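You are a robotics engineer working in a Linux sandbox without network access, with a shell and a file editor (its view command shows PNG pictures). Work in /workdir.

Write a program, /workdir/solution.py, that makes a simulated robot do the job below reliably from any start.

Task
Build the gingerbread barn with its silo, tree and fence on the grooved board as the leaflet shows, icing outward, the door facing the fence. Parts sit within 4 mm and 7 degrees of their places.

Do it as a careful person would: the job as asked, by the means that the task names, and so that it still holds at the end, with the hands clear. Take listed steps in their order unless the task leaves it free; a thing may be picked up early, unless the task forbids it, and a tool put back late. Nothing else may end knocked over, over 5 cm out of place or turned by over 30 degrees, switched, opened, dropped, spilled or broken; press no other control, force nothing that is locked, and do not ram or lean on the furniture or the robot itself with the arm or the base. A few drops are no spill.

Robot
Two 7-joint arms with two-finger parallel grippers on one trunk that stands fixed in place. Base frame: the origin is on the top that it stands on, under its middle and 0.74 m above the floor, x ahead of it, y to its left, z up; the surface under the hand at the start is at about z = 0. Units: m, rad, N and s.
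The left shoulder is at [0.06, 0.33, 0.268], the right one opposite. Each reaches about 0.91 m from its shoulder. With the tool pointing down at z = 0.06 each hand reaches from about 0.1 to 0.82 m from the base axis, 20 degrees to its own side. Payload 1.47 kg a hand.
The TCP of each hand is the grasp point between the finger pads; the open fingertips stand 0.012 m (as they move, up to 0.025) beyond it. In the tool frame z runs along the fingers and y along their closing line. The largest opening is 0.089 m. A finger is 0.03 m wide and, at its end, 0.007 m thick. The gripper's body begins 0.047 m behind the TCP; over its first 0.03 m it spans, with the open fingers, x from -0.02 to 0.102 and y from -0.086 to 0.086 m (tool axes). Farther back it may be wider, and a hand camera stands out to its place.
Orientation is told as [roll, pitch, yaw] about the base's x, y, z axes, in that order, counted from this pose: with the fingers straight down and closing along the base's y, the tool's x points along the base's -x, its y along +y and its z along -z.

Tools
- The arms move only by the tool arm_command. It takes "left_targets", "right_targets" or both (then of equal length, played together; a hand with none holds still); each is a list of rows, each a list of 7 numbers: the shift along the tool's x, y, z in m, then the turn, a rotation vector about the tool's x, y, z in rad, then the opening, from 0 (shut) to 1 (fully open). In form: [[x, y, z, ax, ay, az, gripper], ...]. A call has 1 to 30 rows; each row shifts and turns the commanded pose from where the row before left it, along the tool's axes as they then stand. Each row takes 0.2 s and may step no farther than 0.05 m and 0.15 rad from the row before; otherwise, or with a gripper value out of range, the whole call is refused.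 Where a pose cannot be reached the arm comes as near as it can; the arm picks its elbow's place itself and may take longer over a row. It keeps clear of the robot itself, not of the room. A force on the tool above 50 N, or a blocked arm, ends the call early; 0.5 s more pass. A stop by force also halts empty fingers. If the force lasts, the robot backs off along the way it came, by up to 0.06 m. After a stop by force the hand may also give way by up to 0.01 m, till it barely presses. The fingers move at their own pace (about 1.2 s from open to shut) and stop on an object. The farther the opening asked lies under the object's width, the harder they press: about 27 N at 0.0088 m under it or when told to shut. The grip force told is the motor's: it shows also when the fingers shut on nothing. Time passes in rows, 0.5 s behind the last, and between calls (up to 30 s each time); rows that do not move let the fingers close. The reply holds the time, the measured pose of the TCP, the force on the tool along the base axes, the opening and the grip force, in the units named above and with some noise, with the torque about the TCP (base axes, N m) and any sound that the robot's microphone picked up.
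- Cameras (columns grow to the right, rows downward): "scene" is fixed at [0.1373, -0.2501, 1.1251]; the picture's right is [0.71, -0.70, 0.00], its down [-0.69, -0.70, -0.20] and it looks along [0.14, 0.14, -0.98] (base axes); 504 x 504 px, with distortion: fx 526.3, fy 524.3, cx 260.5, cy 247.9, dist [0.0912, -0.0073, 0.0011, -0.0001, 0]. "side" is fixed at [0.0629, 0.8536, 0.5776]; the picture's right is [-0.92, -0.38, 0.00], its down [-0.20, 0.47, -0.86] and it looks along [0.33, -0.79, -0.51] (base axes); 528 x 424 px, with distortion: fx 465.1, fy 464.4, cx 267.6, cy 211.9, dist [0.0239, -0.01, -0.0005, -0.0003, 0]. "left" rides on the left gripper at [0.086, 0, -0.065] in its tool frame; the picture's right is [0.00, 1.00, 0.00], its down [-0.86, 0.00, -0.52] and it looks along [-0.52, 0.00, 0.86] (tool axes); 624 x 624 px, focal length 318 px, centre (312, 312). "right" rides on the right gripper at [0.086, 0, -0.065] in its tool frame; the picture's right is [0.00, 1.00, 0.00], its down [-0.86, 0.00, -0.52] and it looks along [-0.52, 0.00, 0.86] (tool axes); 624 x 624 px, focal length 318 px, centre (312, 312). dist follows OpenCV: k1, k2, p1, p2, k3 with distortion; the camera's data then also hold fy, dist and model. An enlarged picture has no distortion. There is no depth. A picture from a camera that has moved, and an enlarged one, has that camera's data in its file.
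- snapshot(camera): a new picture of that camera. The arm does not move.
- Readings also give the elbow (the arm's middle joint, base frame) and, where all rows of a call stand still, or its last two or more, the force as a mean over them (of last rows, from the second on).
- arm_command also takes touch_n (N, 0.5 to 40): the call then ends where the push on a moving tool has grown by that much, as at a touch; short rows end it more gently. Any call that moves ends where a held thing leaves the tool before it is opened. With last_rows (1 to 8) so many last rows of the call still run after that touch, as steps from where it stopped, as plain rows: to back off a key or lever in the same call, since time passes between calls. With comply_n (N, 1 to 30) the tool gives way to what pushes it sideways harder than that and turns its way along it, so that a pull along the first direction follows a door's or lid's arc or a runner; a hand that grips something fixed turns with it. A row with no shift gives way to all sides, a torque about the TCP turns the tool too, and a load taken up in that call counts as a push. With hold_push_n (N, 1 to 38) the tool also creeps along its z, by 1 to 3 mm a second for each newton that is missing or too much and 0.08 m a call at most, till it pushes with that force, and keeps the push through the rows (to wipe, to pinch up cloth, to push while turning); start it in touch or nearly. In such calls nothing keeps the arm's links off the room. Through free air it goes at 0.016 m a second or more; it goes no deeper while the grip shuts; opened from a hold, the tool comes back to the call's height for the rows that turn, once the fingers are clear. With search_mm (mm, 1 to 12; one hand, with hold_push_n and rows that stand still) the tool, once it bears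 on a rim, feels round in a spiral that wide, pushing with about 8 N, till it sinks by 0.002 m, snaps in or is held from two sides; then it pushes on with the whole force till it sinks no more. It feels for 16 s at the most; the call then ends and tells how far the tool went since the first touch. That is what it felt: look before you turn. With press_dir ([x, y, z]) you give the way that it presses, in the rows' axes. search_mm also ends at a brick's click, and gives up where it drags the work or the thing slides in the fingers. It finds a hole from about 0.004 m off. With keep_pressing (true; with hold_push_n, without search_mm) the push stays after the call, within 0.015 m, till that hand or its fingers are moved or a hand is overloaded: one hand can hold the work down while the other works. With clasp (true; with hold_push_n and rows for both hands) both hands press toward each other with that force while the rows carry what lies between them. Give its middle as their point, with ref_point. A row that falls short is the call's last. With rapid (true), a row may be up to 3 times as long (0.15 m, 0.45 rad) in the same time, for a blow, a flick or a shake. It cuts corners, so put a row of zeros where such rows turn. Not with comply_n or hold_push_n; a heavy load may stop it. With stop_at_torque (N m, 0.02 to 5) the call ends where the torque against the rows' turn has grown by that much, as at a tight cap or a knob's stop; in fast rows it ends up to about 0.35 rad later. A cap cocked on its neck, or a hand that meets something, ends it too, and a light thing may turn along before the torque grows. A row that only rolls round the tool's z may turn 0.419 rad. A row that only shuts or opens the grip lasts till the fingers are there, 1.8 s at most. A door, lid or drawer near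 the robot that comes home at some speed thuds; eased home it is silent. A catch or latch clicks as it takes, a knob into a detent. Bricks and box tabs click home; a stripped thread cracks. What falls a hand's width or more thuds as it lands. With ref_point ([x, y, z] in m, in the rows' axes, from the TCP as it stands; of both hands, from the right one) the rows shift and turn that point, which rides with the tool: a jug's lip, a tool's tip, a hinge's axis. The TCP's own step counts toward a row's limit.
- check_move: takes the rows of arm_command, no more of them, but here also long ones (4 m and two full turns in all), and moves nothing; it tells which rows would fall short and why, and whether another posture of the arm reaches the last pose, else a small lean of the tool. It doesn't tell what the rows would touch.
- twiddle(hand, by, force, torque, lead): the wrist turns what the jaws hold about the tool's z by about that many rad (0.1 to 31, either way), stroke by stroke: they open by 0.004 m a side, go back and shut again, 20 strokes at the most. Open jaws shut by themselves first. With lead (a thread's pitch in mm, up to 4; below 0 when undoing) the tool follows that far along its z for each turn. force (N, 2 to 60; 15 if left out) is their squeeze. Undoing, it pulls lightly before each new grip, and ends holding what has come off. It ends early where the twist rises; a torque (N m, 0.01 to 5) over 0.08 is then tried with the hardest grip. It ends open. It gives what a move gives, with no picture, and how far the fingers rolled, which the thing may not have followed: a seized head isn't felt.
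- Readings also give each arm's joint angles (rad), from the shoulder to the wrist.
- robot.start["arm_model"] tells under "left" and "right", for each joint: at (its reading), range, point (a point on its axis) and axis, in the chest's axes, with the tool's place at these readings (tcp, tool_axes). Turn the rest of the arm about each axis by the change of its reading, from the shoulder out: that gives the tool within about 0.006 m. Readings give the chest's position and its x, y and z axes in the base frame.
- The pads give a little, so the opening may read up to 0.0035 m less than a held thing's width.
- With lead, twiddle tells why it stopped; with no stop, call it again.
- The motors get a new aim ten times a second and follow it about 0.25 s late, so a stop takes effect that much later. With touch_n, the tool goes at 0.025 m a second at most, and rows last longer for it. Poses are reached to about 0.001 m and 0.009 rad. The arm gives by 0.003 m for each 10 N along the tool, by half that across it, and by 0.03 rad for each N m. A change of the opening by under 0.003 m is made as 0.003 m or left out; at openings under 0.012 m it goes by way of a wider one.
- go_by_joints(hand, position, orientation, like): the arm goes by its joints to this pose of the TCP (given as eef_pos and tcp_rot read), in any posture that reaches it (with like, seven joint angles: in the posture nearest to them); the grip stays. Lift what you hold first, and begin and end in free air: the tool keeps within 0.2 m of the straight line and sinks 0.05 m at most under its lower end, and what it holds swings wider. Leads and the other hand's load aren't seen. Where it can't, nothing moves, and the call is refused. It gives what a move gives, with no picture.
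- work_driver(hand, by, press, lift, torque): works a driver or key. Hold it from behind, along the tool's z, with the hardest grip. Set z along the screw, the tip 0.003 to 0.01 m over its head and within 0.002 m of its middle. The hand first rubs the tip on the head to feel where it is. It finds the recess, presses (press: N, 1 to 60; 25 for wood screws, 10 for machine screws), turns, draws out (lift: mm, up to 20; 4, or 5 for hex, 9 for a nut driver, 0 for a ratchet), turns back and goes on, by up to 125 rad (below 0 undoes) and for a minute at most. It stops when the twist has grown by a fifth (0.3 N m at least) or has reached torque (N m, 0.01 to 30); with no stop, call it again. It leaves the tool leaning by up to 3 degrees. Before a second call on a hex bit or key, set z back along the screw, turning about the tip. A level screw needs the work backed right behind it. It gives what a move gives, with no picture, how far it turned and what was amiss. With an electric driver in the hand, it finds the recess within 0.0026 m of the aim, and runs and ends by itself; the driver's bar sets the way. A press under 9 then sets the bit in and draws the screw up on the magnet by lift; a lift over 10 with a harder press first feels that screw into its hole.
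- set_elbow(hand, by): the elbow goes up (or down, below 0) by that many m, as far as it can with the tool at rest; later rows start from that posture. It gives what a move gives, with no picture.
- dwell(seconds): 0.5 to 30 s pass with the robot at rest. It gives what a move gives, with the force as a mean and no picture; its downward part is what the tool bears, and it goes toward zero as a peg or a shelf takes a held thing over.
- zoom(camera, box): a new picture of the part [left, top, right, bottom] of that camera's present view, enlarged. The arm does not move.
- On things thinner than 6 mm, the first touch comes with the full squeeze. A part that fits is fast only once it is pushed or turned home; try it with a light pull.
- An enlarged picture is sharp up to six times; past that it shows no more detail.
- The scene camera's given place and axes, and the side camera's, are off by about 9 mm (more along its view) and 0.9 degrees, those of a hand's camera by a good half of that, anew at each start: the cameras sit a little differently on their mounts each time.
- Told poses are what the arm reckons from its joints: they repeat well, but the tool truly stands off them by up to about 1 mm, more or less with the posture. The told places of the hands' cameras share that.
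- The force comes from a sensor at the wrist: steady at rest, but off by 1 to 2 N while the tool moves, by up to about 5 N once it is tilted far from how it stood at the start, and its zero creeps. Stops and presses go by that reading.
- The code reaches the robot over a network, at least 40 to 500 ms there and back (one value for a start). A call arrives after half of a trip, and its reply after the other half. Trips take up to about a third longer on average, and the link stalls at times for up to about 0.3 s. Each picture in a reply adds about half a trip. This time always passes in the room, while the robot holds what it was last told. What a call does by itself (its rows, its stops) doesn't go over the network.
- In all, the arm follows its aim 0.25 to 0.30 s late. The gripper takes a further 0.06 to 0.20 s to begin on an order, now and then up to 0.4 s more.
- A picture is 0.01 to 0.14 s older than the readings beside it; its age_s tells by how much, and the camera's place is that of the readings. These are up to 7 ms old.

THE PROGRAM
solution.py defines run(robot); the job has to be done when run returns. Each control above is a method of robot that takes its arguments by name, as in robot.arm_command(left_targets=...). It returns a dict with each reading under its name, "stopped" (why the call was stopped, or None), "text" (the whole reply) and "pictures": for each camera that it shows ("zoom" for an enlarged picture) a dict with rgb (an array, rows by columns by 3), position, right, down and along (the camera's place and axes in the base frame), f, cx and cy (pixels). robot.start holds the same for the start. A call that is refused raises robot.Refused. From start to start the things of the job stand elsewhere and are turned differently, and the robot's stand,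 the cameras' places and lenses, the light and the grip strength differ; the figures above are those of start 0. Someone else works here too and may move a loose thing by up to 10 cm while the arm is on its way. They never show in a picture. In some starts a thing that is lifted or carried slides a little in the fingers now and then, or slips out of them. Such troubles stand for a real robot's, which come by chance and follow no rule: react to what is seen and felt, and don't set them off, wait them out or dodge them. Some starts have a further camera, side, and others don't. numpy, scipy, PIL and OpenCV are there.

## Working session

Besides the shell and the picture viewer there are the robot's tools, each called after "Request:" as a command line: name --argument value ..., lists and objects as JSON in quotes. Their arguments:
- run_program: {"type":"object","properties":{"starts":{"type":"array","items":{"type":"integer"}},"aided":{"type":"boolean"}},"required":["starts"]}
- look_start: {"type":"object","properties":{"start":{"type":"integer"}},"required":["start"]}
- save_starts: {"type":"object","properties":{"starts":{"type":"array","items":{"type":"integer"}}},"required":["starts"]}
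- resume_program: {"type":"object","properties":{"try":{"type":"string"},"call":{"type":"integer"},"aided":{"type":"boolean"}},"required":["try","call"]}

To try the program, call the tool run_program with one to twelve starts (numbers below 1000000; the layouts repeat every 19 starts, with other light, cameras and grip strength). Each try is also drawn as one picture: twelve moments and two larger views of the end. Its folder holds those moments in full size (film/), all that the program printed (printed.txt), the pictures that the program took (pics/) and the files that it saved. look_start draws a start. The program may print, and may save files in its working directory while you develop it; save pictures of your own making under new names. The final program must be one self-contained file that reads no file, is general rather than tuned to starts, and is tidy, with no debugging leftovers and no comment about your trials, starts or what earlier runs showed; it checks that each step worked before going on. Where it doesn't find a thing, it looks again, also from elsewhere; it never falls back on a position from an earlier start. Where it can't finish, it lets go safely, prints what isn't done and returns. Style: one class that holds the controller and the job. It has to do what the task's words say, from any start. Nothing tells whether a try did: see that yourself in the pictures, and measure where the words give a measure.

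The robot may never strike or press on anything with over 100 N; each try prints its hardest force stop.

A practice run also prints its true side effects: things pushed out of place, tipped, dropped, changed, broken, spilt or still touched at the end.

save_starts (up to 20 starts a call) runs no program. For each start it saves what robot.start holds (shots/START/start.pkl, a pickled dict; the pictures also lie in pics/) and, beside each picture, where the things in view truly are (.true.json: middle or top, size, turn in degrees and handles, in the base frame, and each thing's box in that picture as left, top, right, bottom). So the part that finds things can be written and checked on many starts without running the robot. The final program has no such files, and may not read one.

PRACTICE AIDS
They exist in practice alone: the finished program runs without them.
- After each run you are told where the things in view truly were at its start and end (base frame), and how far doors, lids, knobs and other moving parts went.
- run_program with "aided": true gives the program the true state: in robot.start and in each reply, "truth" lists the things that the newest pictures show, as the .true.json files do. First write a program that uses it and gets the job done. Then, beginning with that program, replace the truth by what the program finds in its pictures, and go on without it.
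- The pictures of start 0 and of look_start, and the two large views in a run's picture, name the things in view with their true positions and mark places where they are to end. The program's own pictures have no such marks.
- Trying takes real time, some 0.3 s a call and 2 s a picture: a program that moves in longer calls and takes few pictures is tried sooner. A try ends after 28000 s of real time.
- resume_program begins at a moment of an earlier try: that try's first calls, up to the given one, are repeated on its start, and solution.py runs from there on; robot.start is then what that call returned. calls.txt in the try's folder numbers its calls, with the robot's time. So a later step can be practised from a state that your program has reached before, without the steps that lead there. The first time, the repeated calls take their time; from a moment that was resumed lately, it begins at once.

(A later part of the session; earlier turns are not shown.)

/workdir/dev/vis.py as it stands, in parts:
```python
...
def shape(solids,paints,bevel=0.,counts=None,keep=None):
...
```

View /workdir/runs/058_start94/film.png

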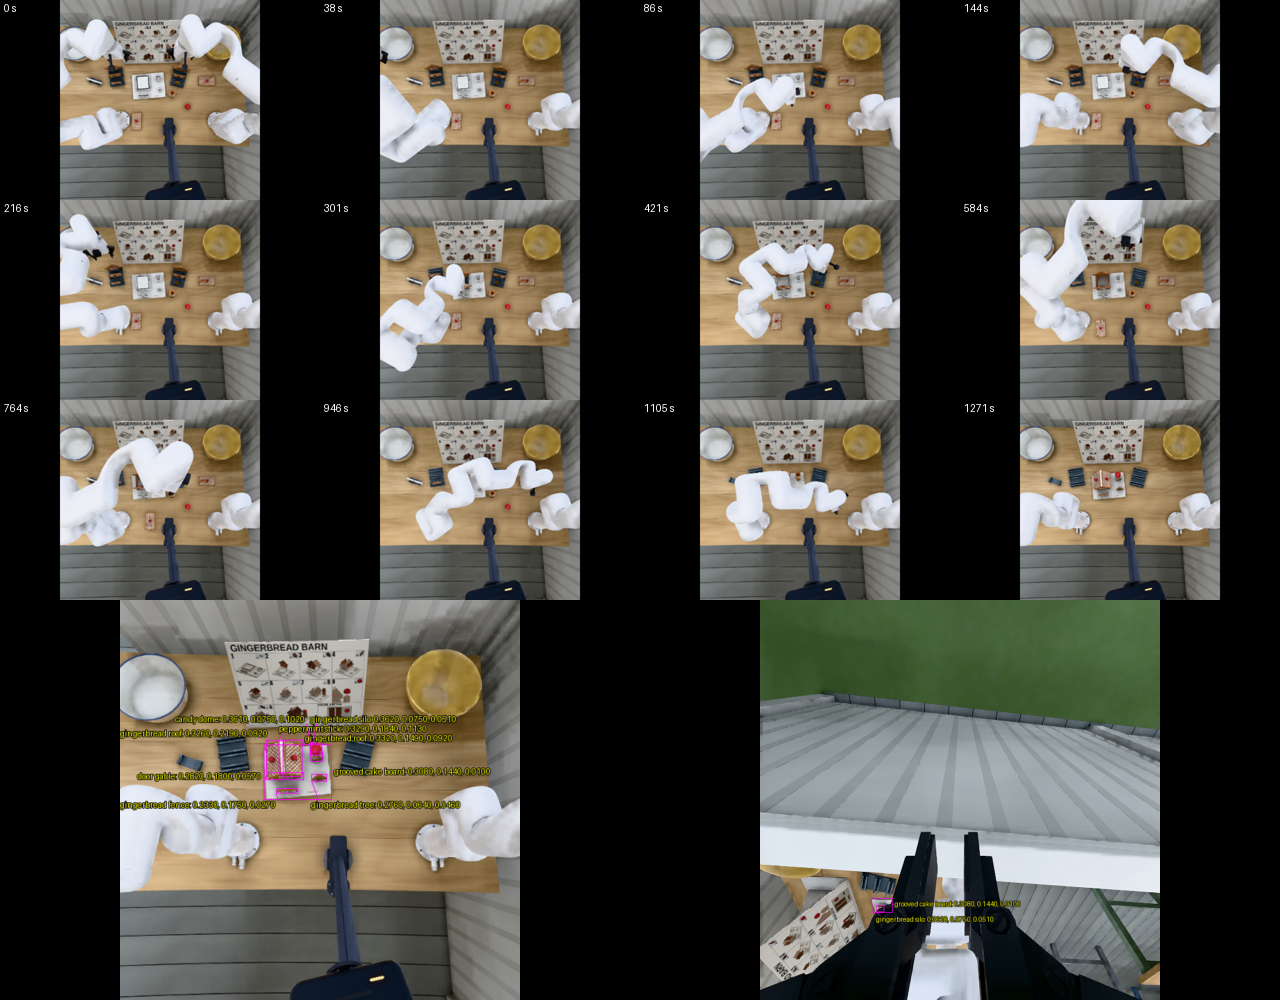

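```bash
cd /workdir; python3 - <<'E'
import cv2,glob,numpy as np
for tag,name in (('057','/tmp/a.png'),('058','/tmp/b.png')):
    rows=[]
    for r in sorted(glob.glob(f'runs/{tag}_start*')):
        fs=sorted(glob.glob(r+'/pics/*.png'),key=lambda f:int(f.split('/')[-1].split('_')[0]))[-3:]
        ims=[]
        for f in fs:
            im=cv2.imread(f); h,w=im.shape[:2]; im=cv2.resize(im[int(.12*h):int(.85*h),int(.13*w):int(.87*w)],(300,296),interpolation=cv2.INTER_AREA); ims.append(im)
        cv2.putText(ims[0],r.split('start')[1],(4,22),0,0.7,(0,255,255),2)
        rows.append(np.hstack(ims))
    cv2.imwrite(name,np.hstack([np.vstack(rows[:4]),np.vstack(rows[4:])]))
E
```

```text
(no output)
```

View /tmp/a.png

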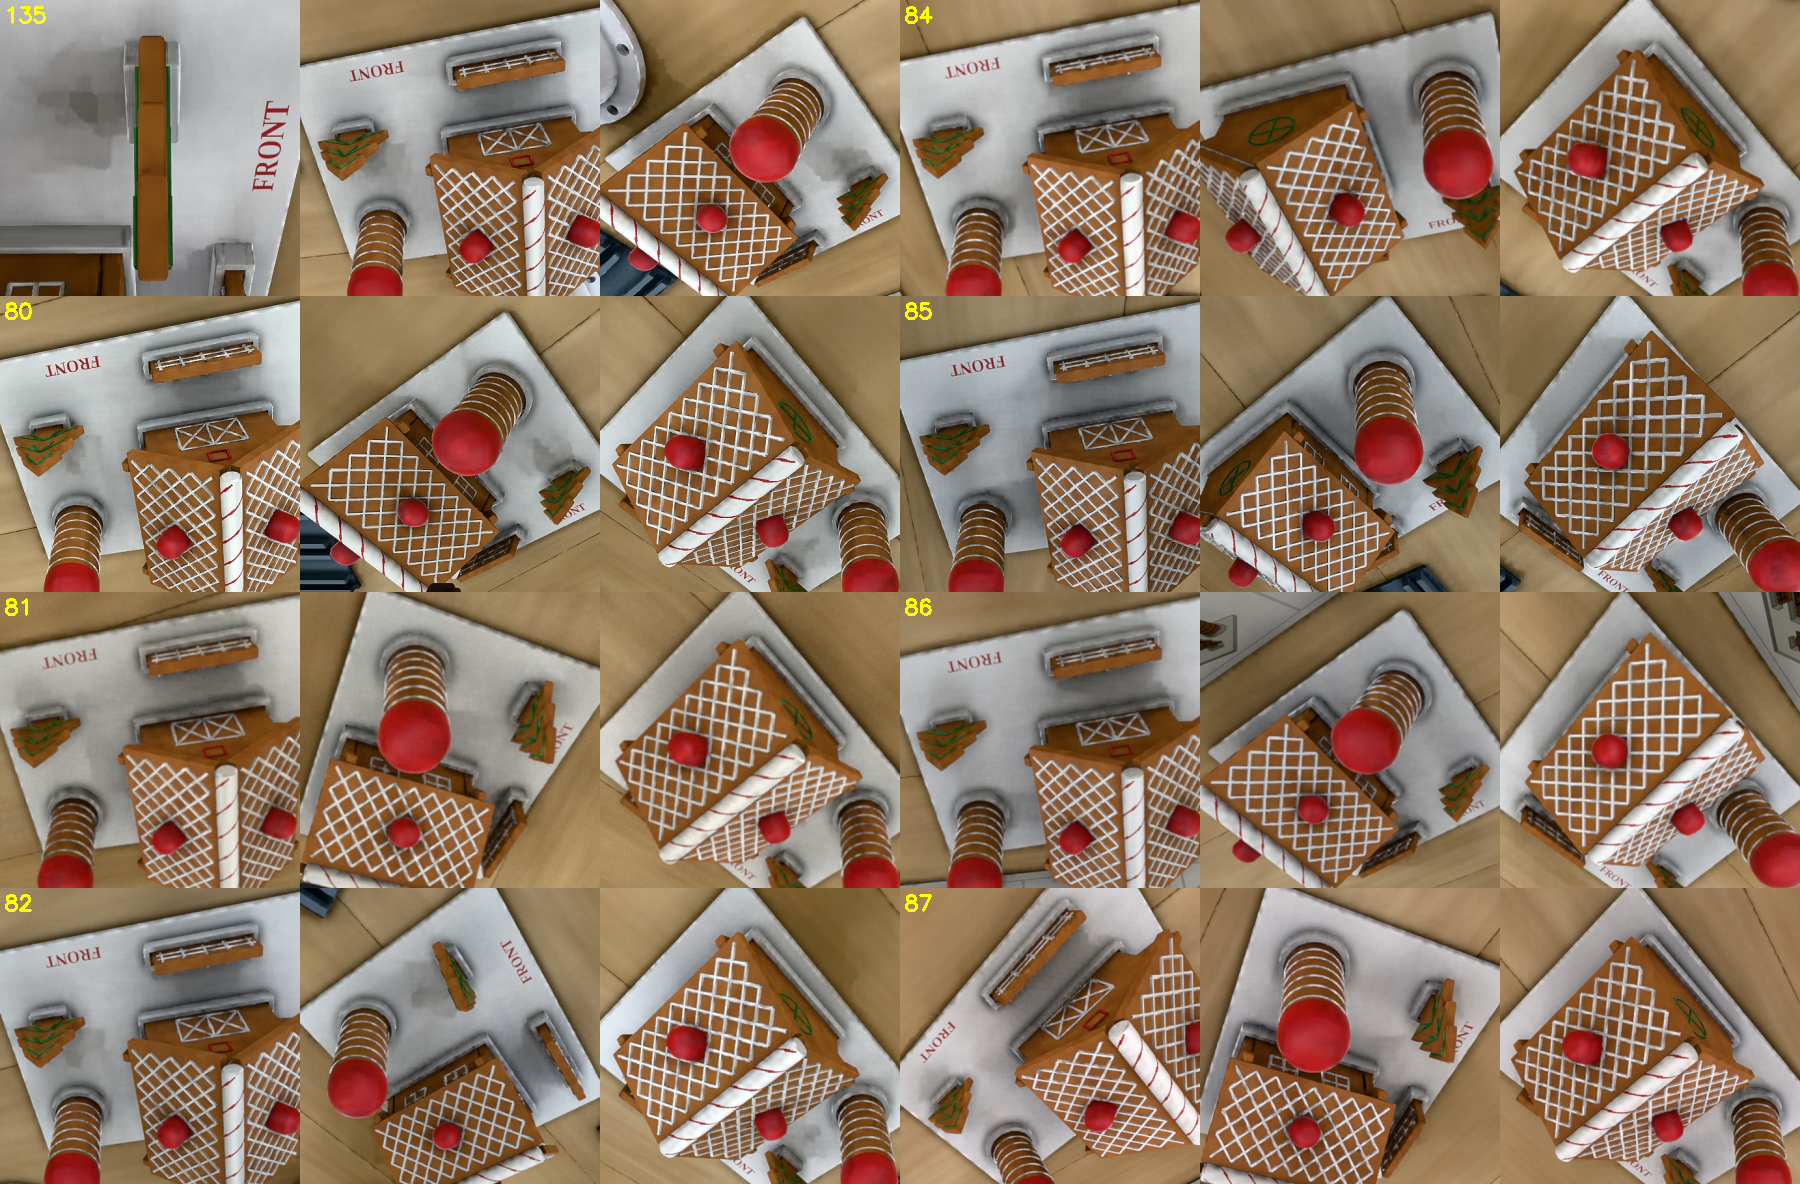

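View /tmp/b.png

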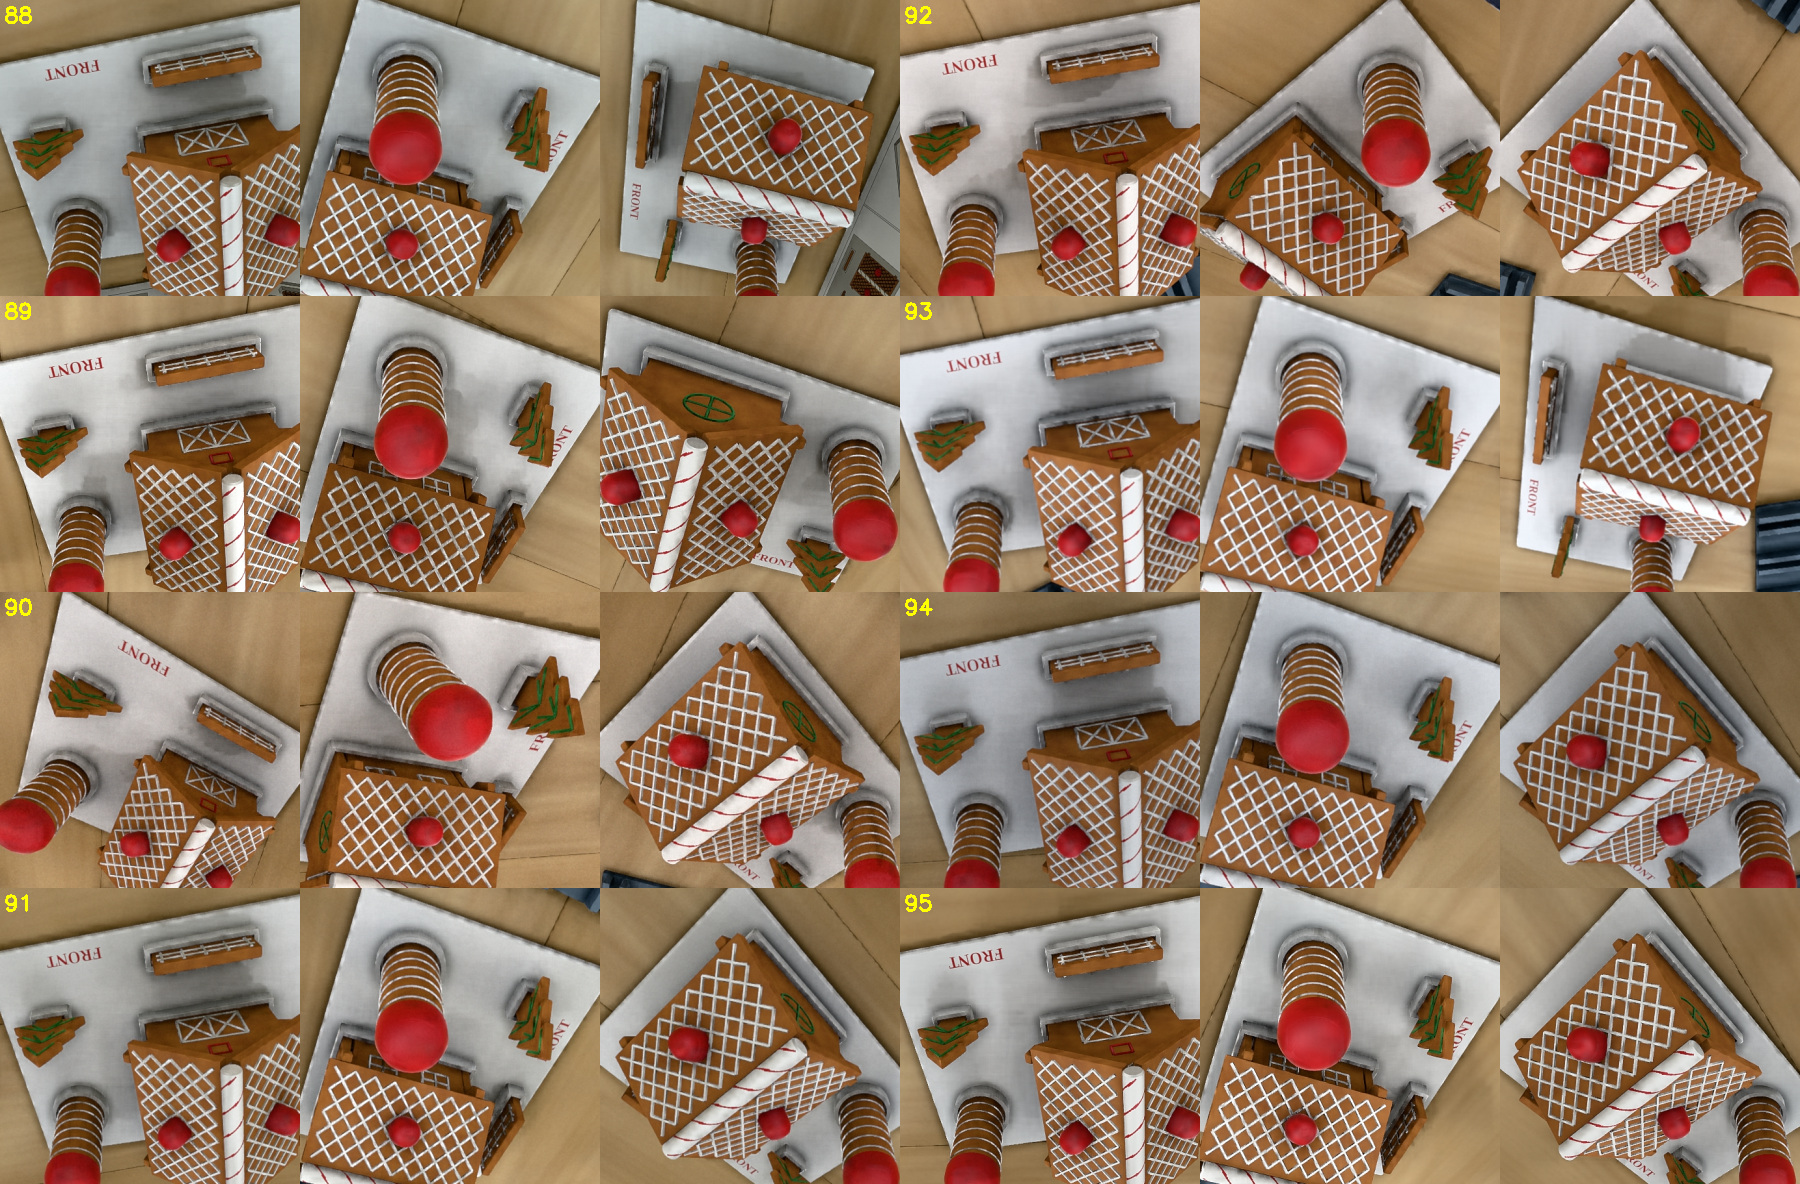

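Request:
run_program --starts '[96,98,102,154]'

```text
start 96: the program ran to its end; ended at 1254 s after 667 calls; force stops 0; side effects: none; picture: runs/059_start96/film.png
truly, at the start (base frame, m): grooved cake board middle [0.203, 0.157, 0.01], turned 86.0 degrees; door gable middle [0.395, 0.346, 0.055], turned -100.0 degrees; window gable middle [0.418, -0.079, 0.055], turned -114.0 degrees; gingerbread wall middle [0.344, 0.355, 0.034], turned -100.0 degrees; gingerbread roof middle [0.198, 0.504, 0.012], turned -140.0 degrees; gingerbread wall middle [0.371, -0.059, 0.034], turned -114.0 degrees; gingerbread roof middle [0.133, -0.126, 0.012], turned -164.0 degrees; peppermint stick middle [0.485, 0.44, 0.02], turned -174.0 degrees; gingerbread silo middle [0.392, -0.193, 0.043], turned 122.0 degrees; candy dome middle [0.21, -0.274, 0.015], turned 164.0 degrees; gingerbread tree middle [0.323, -0.038, 0.044], turned -114.0 degrees; gingerbread fence middle [0.293, 0.365, 0.025], turned -100.0 degrees; biscuit rest middle [0.371, -0.059, 0.009], turned -114.0 degrees; gingerbread leaflet middle [0.585, 0.146, 0.133], turned -92.0 degrees; biscuit rest middle [0.344, 0.355, 0.009], turned -100.0 degrees; mixing bowl middle [0.585, -0.35, 0.058], turned -90.0 degrees
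truly, at the end (base frame, m): grooved cake board middle [0.203, 0.157, 0.01], turned 86.0 degrees; door gable middle [0.223, 0.117, 0.057], turned 86.0 degrees; window gable middle [0.129, 0.124, 0.057], turned -94.0 degrees; gingerbread wall middle [0.179, 0.162, 0.036], turned 175.0 degrees; gingerbread roof middle [0.18, 0.156, 0.092], turned 86.0 degrees; gingerbread wall middle [0.173, 0.079, 0.036], turned -4.0 degrees; gingerbread roof middle [0.173, 0.085, 0.092], turned -94.0 degrees; peppermint stick middle [0.176, 0.12, 0.113], turned 86.0 degrees; gingerbread silo middle [0.163, 0.234, 0.051], turned 179.0 degrees; candy dome middle [0.162, 0.234, 0.102], turned 140.0 degrees; gingerbread tree middle [0.248, 0.23, 0.046], turned -94.0 degrees; gingerbread fence middle [0.272, 0.113, 0.027], turned -95.0 degrees
The barn is built.

start 98: the program ran to its end; ended at 960 s after 503 calls; force stops 0; side effects: none; picture: runs/059_start98/film.png
truly, at the start (base frame, m): grooved cake board middle [0.303, 0.131, 0.01], turned 171.0 degrees; door gable middle [0.295, 0.33, 0.055], turned -106.0 degrees; window gable middle [0.354, -0.079, 0.055], turned -89.0 degrees; gingerbread wall middle [0.245, 0.345, 0.034], turned -106.0 degrees; gingerbread roof middle [0.18, 0.495, 0.012], turned -68.0 degrees; gingerbread wall middle [0.302, -0.08, 0.034], turned -89.0 degrees; gingerbread roof middle [0.097, -0.185, 0.012], turned -128.0 degrees; peppermint stick middle [0.475, 0.401, 0.02], turned 170.0 degrees; gingerbread silo middle [0.103, 0.028, 0.043], turned -136.0 degrees; candy dome middle [0.439, -0.029, 0.015], turned 162.0 degrees; gingerbread tree middle [0.25, -0.081, 0.044], turned -89.0 degrees; gingerbread fence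 middle [0.195, 0.359, 0.025], turned -106.0 degrees; gingerbread leaflet middle [0.589, 0.08, 0.133], turned -92.0 degrees; candy rest middle [0.475, 0.401, 0.01], turned -100.0 degrees; biscuit rest middle [0.302, -0.08, 0.009], turned -89.0 degrees; biscuit rest middle [0.245, 0.345, 0.009], turned -106.0 degrees
truly, at the end (base frame, m): grooved cake board middle [0.303, 0.131, 0.01], turned 171.0 degrees; door gable middle [0.344, 0.149, 0.057], turned 171.0 degrees; window gable middle [0.33, 0.055, 0.057], turned -8.0 degrees; gingerbread wall middle [0.295, 0.108, 0.036], turned -99.0 degrees; gingerbread roof middle [0.302, 0.108, 0.092], turned 172.0 degrees; gingerbread wall middle [0.378, 0.095, 0.036], turned 81.0 degrees; gingerbread roof middle [0.372, 0.097, 0.092], turned -8.0 degrees; peppermint stick middle [0.337, 0.102, 0.113], turned -8.0 degrees; gingerbread silo middle [0.223, 0.097, 0.051], turned -104.0 degrees; candy dome middle [0.223, 0.097, 0.102], turned 155.0 degrees; gingerbread tree middle [0.234, 0.182, 0.046], turned -9.0 degrees; gingerbread fence middle [0.351, 0.196, 0.027], turned -9.0 degrees
The barn is built.

start 102: the program ran to its end; ended at 1138 s after 663 calls; force stops 0; side effects: none; picture: runs/059_start102/film.png
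truly, at the start (base frame, m): grooved cake board middle [0.249, 0.055, 0.01], turned 168.0 degrees; door gable middle [0.266, 0.289, 0.055], turned -69.0 degrees; window gable middle [0.37, -0.149, 0.055], turned -64.0 degrees; gingerbread wall middle [0.218, 0.271, 0.034], turned -69.0 degrees; gingerbread roof middle [0.278, 0.481, 0.012], turned -49.0 degrees; gingerbread wall middle [0.323, -0.171, 0.034], turned -64.0 degrees; gingerbread roof middle [0.214, -0.335, 0.012], turned -43.0 degrees; peppermint stick middle [0.403, 0.4, 0.02], turned 171.0 degrees; gingerbread silo middle [0.061, -0.171, 0.043], turned 149.0 degrees; candy dome middle [0.374, -0.299, 0.015], turned 4.0 degrees; gingerbread tree middle [0.276, -0.194, 0.044], turned -64.0 degrees; gingerbread fence middle [0.169, 0.253, 0.025], turned -69.0 degrees; gingerbread leaflet middle [0.628, 0.024, 0.133], turned -92.0 degrees; biscuit rest middle [0.323, -0.171, 0.009], turned -64.0 degrees; biscuit rest middle [0.218, 0.271, 0.009], turned -69.0 degrees; mixing bowl middle [0.585, -0.45, 0.058], turned -90.0 degrees
truly, at the end (base frame, m): grooved cake board middle [0.249, 0.055, 0.01], turned 168.0 degrees; door gable middle [0.291, 0.07, 0.057], turned 168.0 degrees; window gable middle [0.271, -0.024, 0.057], turned -12.0 degrees; gingerbread wall middle [0.322, 0.015, 0.036], turned 78.0 degrees; gingerbread roof middle [0.316, 0.016, 0.092], turned 168.0 degrees; gingerbread wall middle [0.241, 0.032, 0.036], turned -102.0 degrees; gingerbread roof middle [0.247, 0.031, 0.092], turned -12.0 degrees; peppermint stick middle [0.281, 0.023, 0.113], turned 168.0 degrees; gingerbread silo middle [0.166, 0.025, 0.051], turned 179.0 degrees; candy dome middle [0.166, 0.025, 0.102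], turned 66.0 degrees; gingerbread tree middle [0.182, 0.11, 0.046], turned -12.0 degrees; gingerbread fence middle [0.301, 0.117, 0.027], turned -12.0 degrees
Setback: the fingers missed the roof.
The barn is built.

start 154: the program ran to its end; ended at 1807 s after 979 calls; force stops 0; side effects: none; picture: runs/059_start154/film.png
truly, at the start (base frame, m): grooved cake board middle [0.228, -0.262, 0.01], turned 92.0 degrees; door gable middle [0.35, -0.072, 0.055], turned -87.0 degrees; window gable middle [0.275, -0.496, 0.055], turned -79.0 degrees; gingerbread wall middle [0.298, -0.075, 0.034], turned -87.0 degrees; gingerbread roof middle [0.428, 0.073, 0.012], turned -89.0 degrees; gingerbread wall middle [0.224, -0.506, 0.034], turned -79.0 degrees; gingerbread roof middle [-0.007, -0.501, 0.012], turned -162.0 degrees; peppermint stick middle [0.241, 0.062, 0.02], turned -177.0 degrees; gingerbread silo middle [-0.036, -0.274, 0.043], turned -50.0 degrees; candy dome middle [0.231, -0.684, 0.015], turned 15.0 degrees; gingerbread tree middle [0.172, -0.516, 0.044], turned -79.0 degrees; gingerbread fence middle [0.246, -0.077, 0.025], turned -87.0 degrees; gingerbread leaflet middle [0.508, -0.23, 0.133], turned -91.0 degrees; biscuit rest middle [0.298, -0.075, 0.009], turned -87.0 degrees; candy rest middle [0.241, 0.062, 0.01], turned -87.0 degrees; enamel dough pan middle [0.485, 0.25, 0.038], turned -90.0 degrees
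truly, at the end (base frame, m): grooved cake board middle [0.228, -0.262, 0.01], turned 92.0 degrees; door gable middle [0.253, -0.298, 0.057], turned 92.0 degrees; window gable middle [0.159, -0.302, 0.057], turned -88.0 degrees; gingerbread wall middle [0.205, -0.259, 0.036], turned -178.0 degrees; gingerbread roof middle [0.204, -0.265, 0.092], turned -88.0 degrees; gingerbread wall middle [0.207, -0.343, 0.036], turned 3.0 degrees; gingerbread roof middle [0.209, -0.336, 0.092], turned -88.0 degrees; peppermint stick middle [0.207, -0.3, 0.113], turned -88.0 degrees; gingerbread silo middle [0.18, -0.189, 0.051], turned -131.0 degrees; candy dome middle [0.18, -0.19, 0.102], turned 124.0 degrees; gingerbread tree middle [0.265, -0.184, 0.046], turned 93.0 degrees; gingerbread fence middle [0.301, -0.297, 0.027], turned -88.0 degrees
Setback: the right hand did not arrive (stopped in row 3 (right hand): the held thing left the tool; the commanded pose is now the measured one).
Setback: the fingers do not get round the silo.
The barn is built.
```

```bash
cd /workdir; python3 dev/measure.py <<'E'
96|203 157 86|223 117 57 86|129 124 57 -94|179 162 36 175|173 79 36 -4|180 156 92 86|173 85 92 -94|176 120 113 86|163 234 51 0|162 234 102 0|248 230 46 -94|272 113 27 -95
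98|303 131 171|344 149 57 171|330 55 57 -8|295 108 36 -99|378 95 36 81|302 108 92 172|372 97 92 -8|337 102 113 -8|223 97 51 0|223 97 102 0|234 182 46 -9|351 196 27 -9
102|249 55 168|291 70 57 168|271 -24 57 -12|322 15 36 78|241 32 36 -102|316 16 92 168|247 31 92 -12|281 23 113 168|166 25 51 0|166 25 102 0|182 110 46 -12|301 117 27 -12
154|228 -262 92|253 -298 57 92|159 -302 57 -88|205 -259 36 -178|207 -343 36 3|204 -265 92 -88|209 -336 92 -88|207 -300 113 -88|180 -189 51 0|180 -190 102 0|265 -184 46 93|301 -297 27 -88
E
cmp solution.py dev/clean_v2.py && cmp solution.py runs/059_start154/solution.py && cmp solution.py runs/057_start80/solution.py && echo same; grep -n "#" solution.py | cut -c1-140; grep -c "^class " solution.py; cat runs/05[789]_*/printed.txt | cut -c1-60 | sort | uniq -c
python3 - <<'E'
import cv2,glob,numpy as np
rows=[]
for r in sorted(glob.glob('/workdir/runs/059_start*')):
    fs=sorted(glob.glob(r+'/pics/*.png'),key=lambda f:int(f.split('/')[-1].split('_')[0]))[-3:]
    ims=[cv2.resize(cv2.imread(f),(260,260),interpolation=cv2.INTER_AREA) for f in fs]
    last=cv2.imread(sorted(glob.glob(r+'/film/*.png'))[-1]); h,w=last.shape[:2]
    ims.append(cv2.resize(last[:,(w-h)//2:(w+h)//2],(260,260),interpolation=cv2.INTER_AREA))
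    cv2.putText(ims[0],r.split('start')[1],(4,22),0,0.7,(0,255,255),2); rows.append(np.hstack(ims))
cv2.imwrite('/tmp/a.png',np.vstack(rows))
E
```

```text
96 11 parts; worst 1.2 mm (fence), 1 deg (wall)
98 11 parts; worst 1.2 mm (roof), 1 deg (window)
102 11 parts; worst 1.5 mm (window), 0 deg (door)
154 11 parts; worst 2.4 mm (roof), 1 deg (wall)
same
22:# Posts from which a hand looks over the table: the arm's azimuth in degrees, its reach, and the wrist's angle.
25:MAST, MAST_BEARING = np.array([-0.08, 0]), 113 * DEG  # The robot's own mast, and its bearing from a shoulder.
26:WOOD = np.array([0.175, 0.32])  # The chroma of the table's top.
27:SETBACKS = 10  # How often the work is taken up before it is given up.
28:EASY = 14  # A move that costs less is made at once; a dearer one is weighed against setting the part down on the way.
30:# The kit, in mm. Places are in the board's frame: x to the right, y to the back.
41:# Where a plate that lies flat may be taken by its edges: x, z and the direction in its face.
44:# The colour of a part's decoration, and two corners of the box in which it lies.
272:    # ------------------------------------------------------------------ motion
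480:    # ------------------------------------------------------------------ seeing
709:    # ------------------------------------------------------------------ finding
894:    # ------------------------------------------------------------------ the kit
1060:    # ------------------------------------------------------------------ planning
1193:    # ------------------------------------------------------------------ handling
1554:    # ------------------------------------------------------------------ the job
1
      1 Setback: the dome is not where it was.
      1 Setback: the fingers do not get round the silo.
      5 Setback: the fingers missed the roof.
      1 Setback: the left hand did not arrive (stopped in row 6 (lef
      1 Setback: the right hand did not arrive (stopped in row 15 (r
      1 Setback: the right hand did not arrive (stopped in row 3 (ri
      1 Setback: the right hand did not arrive (stopped in row 7 (ri
     20 The barn is built.
```

View /tmp/a.png

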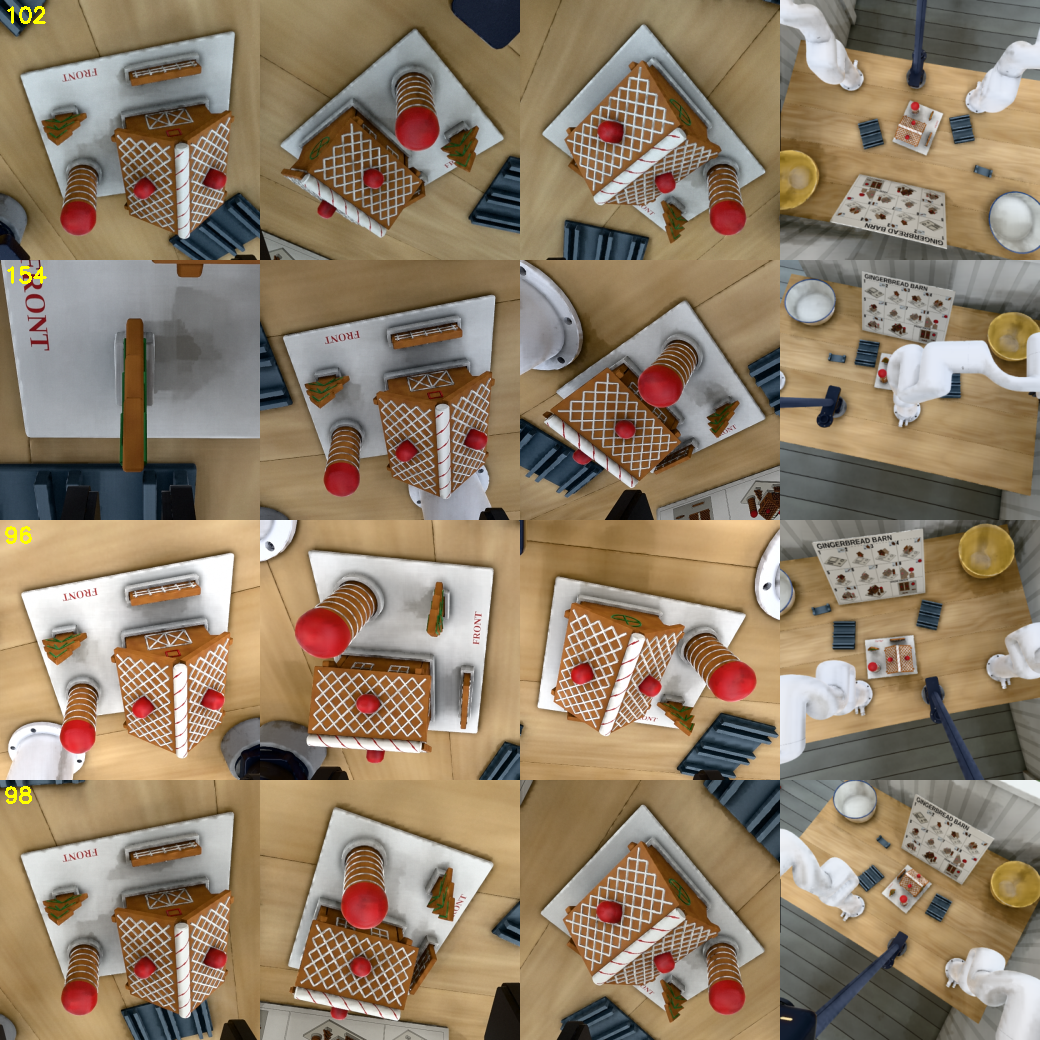

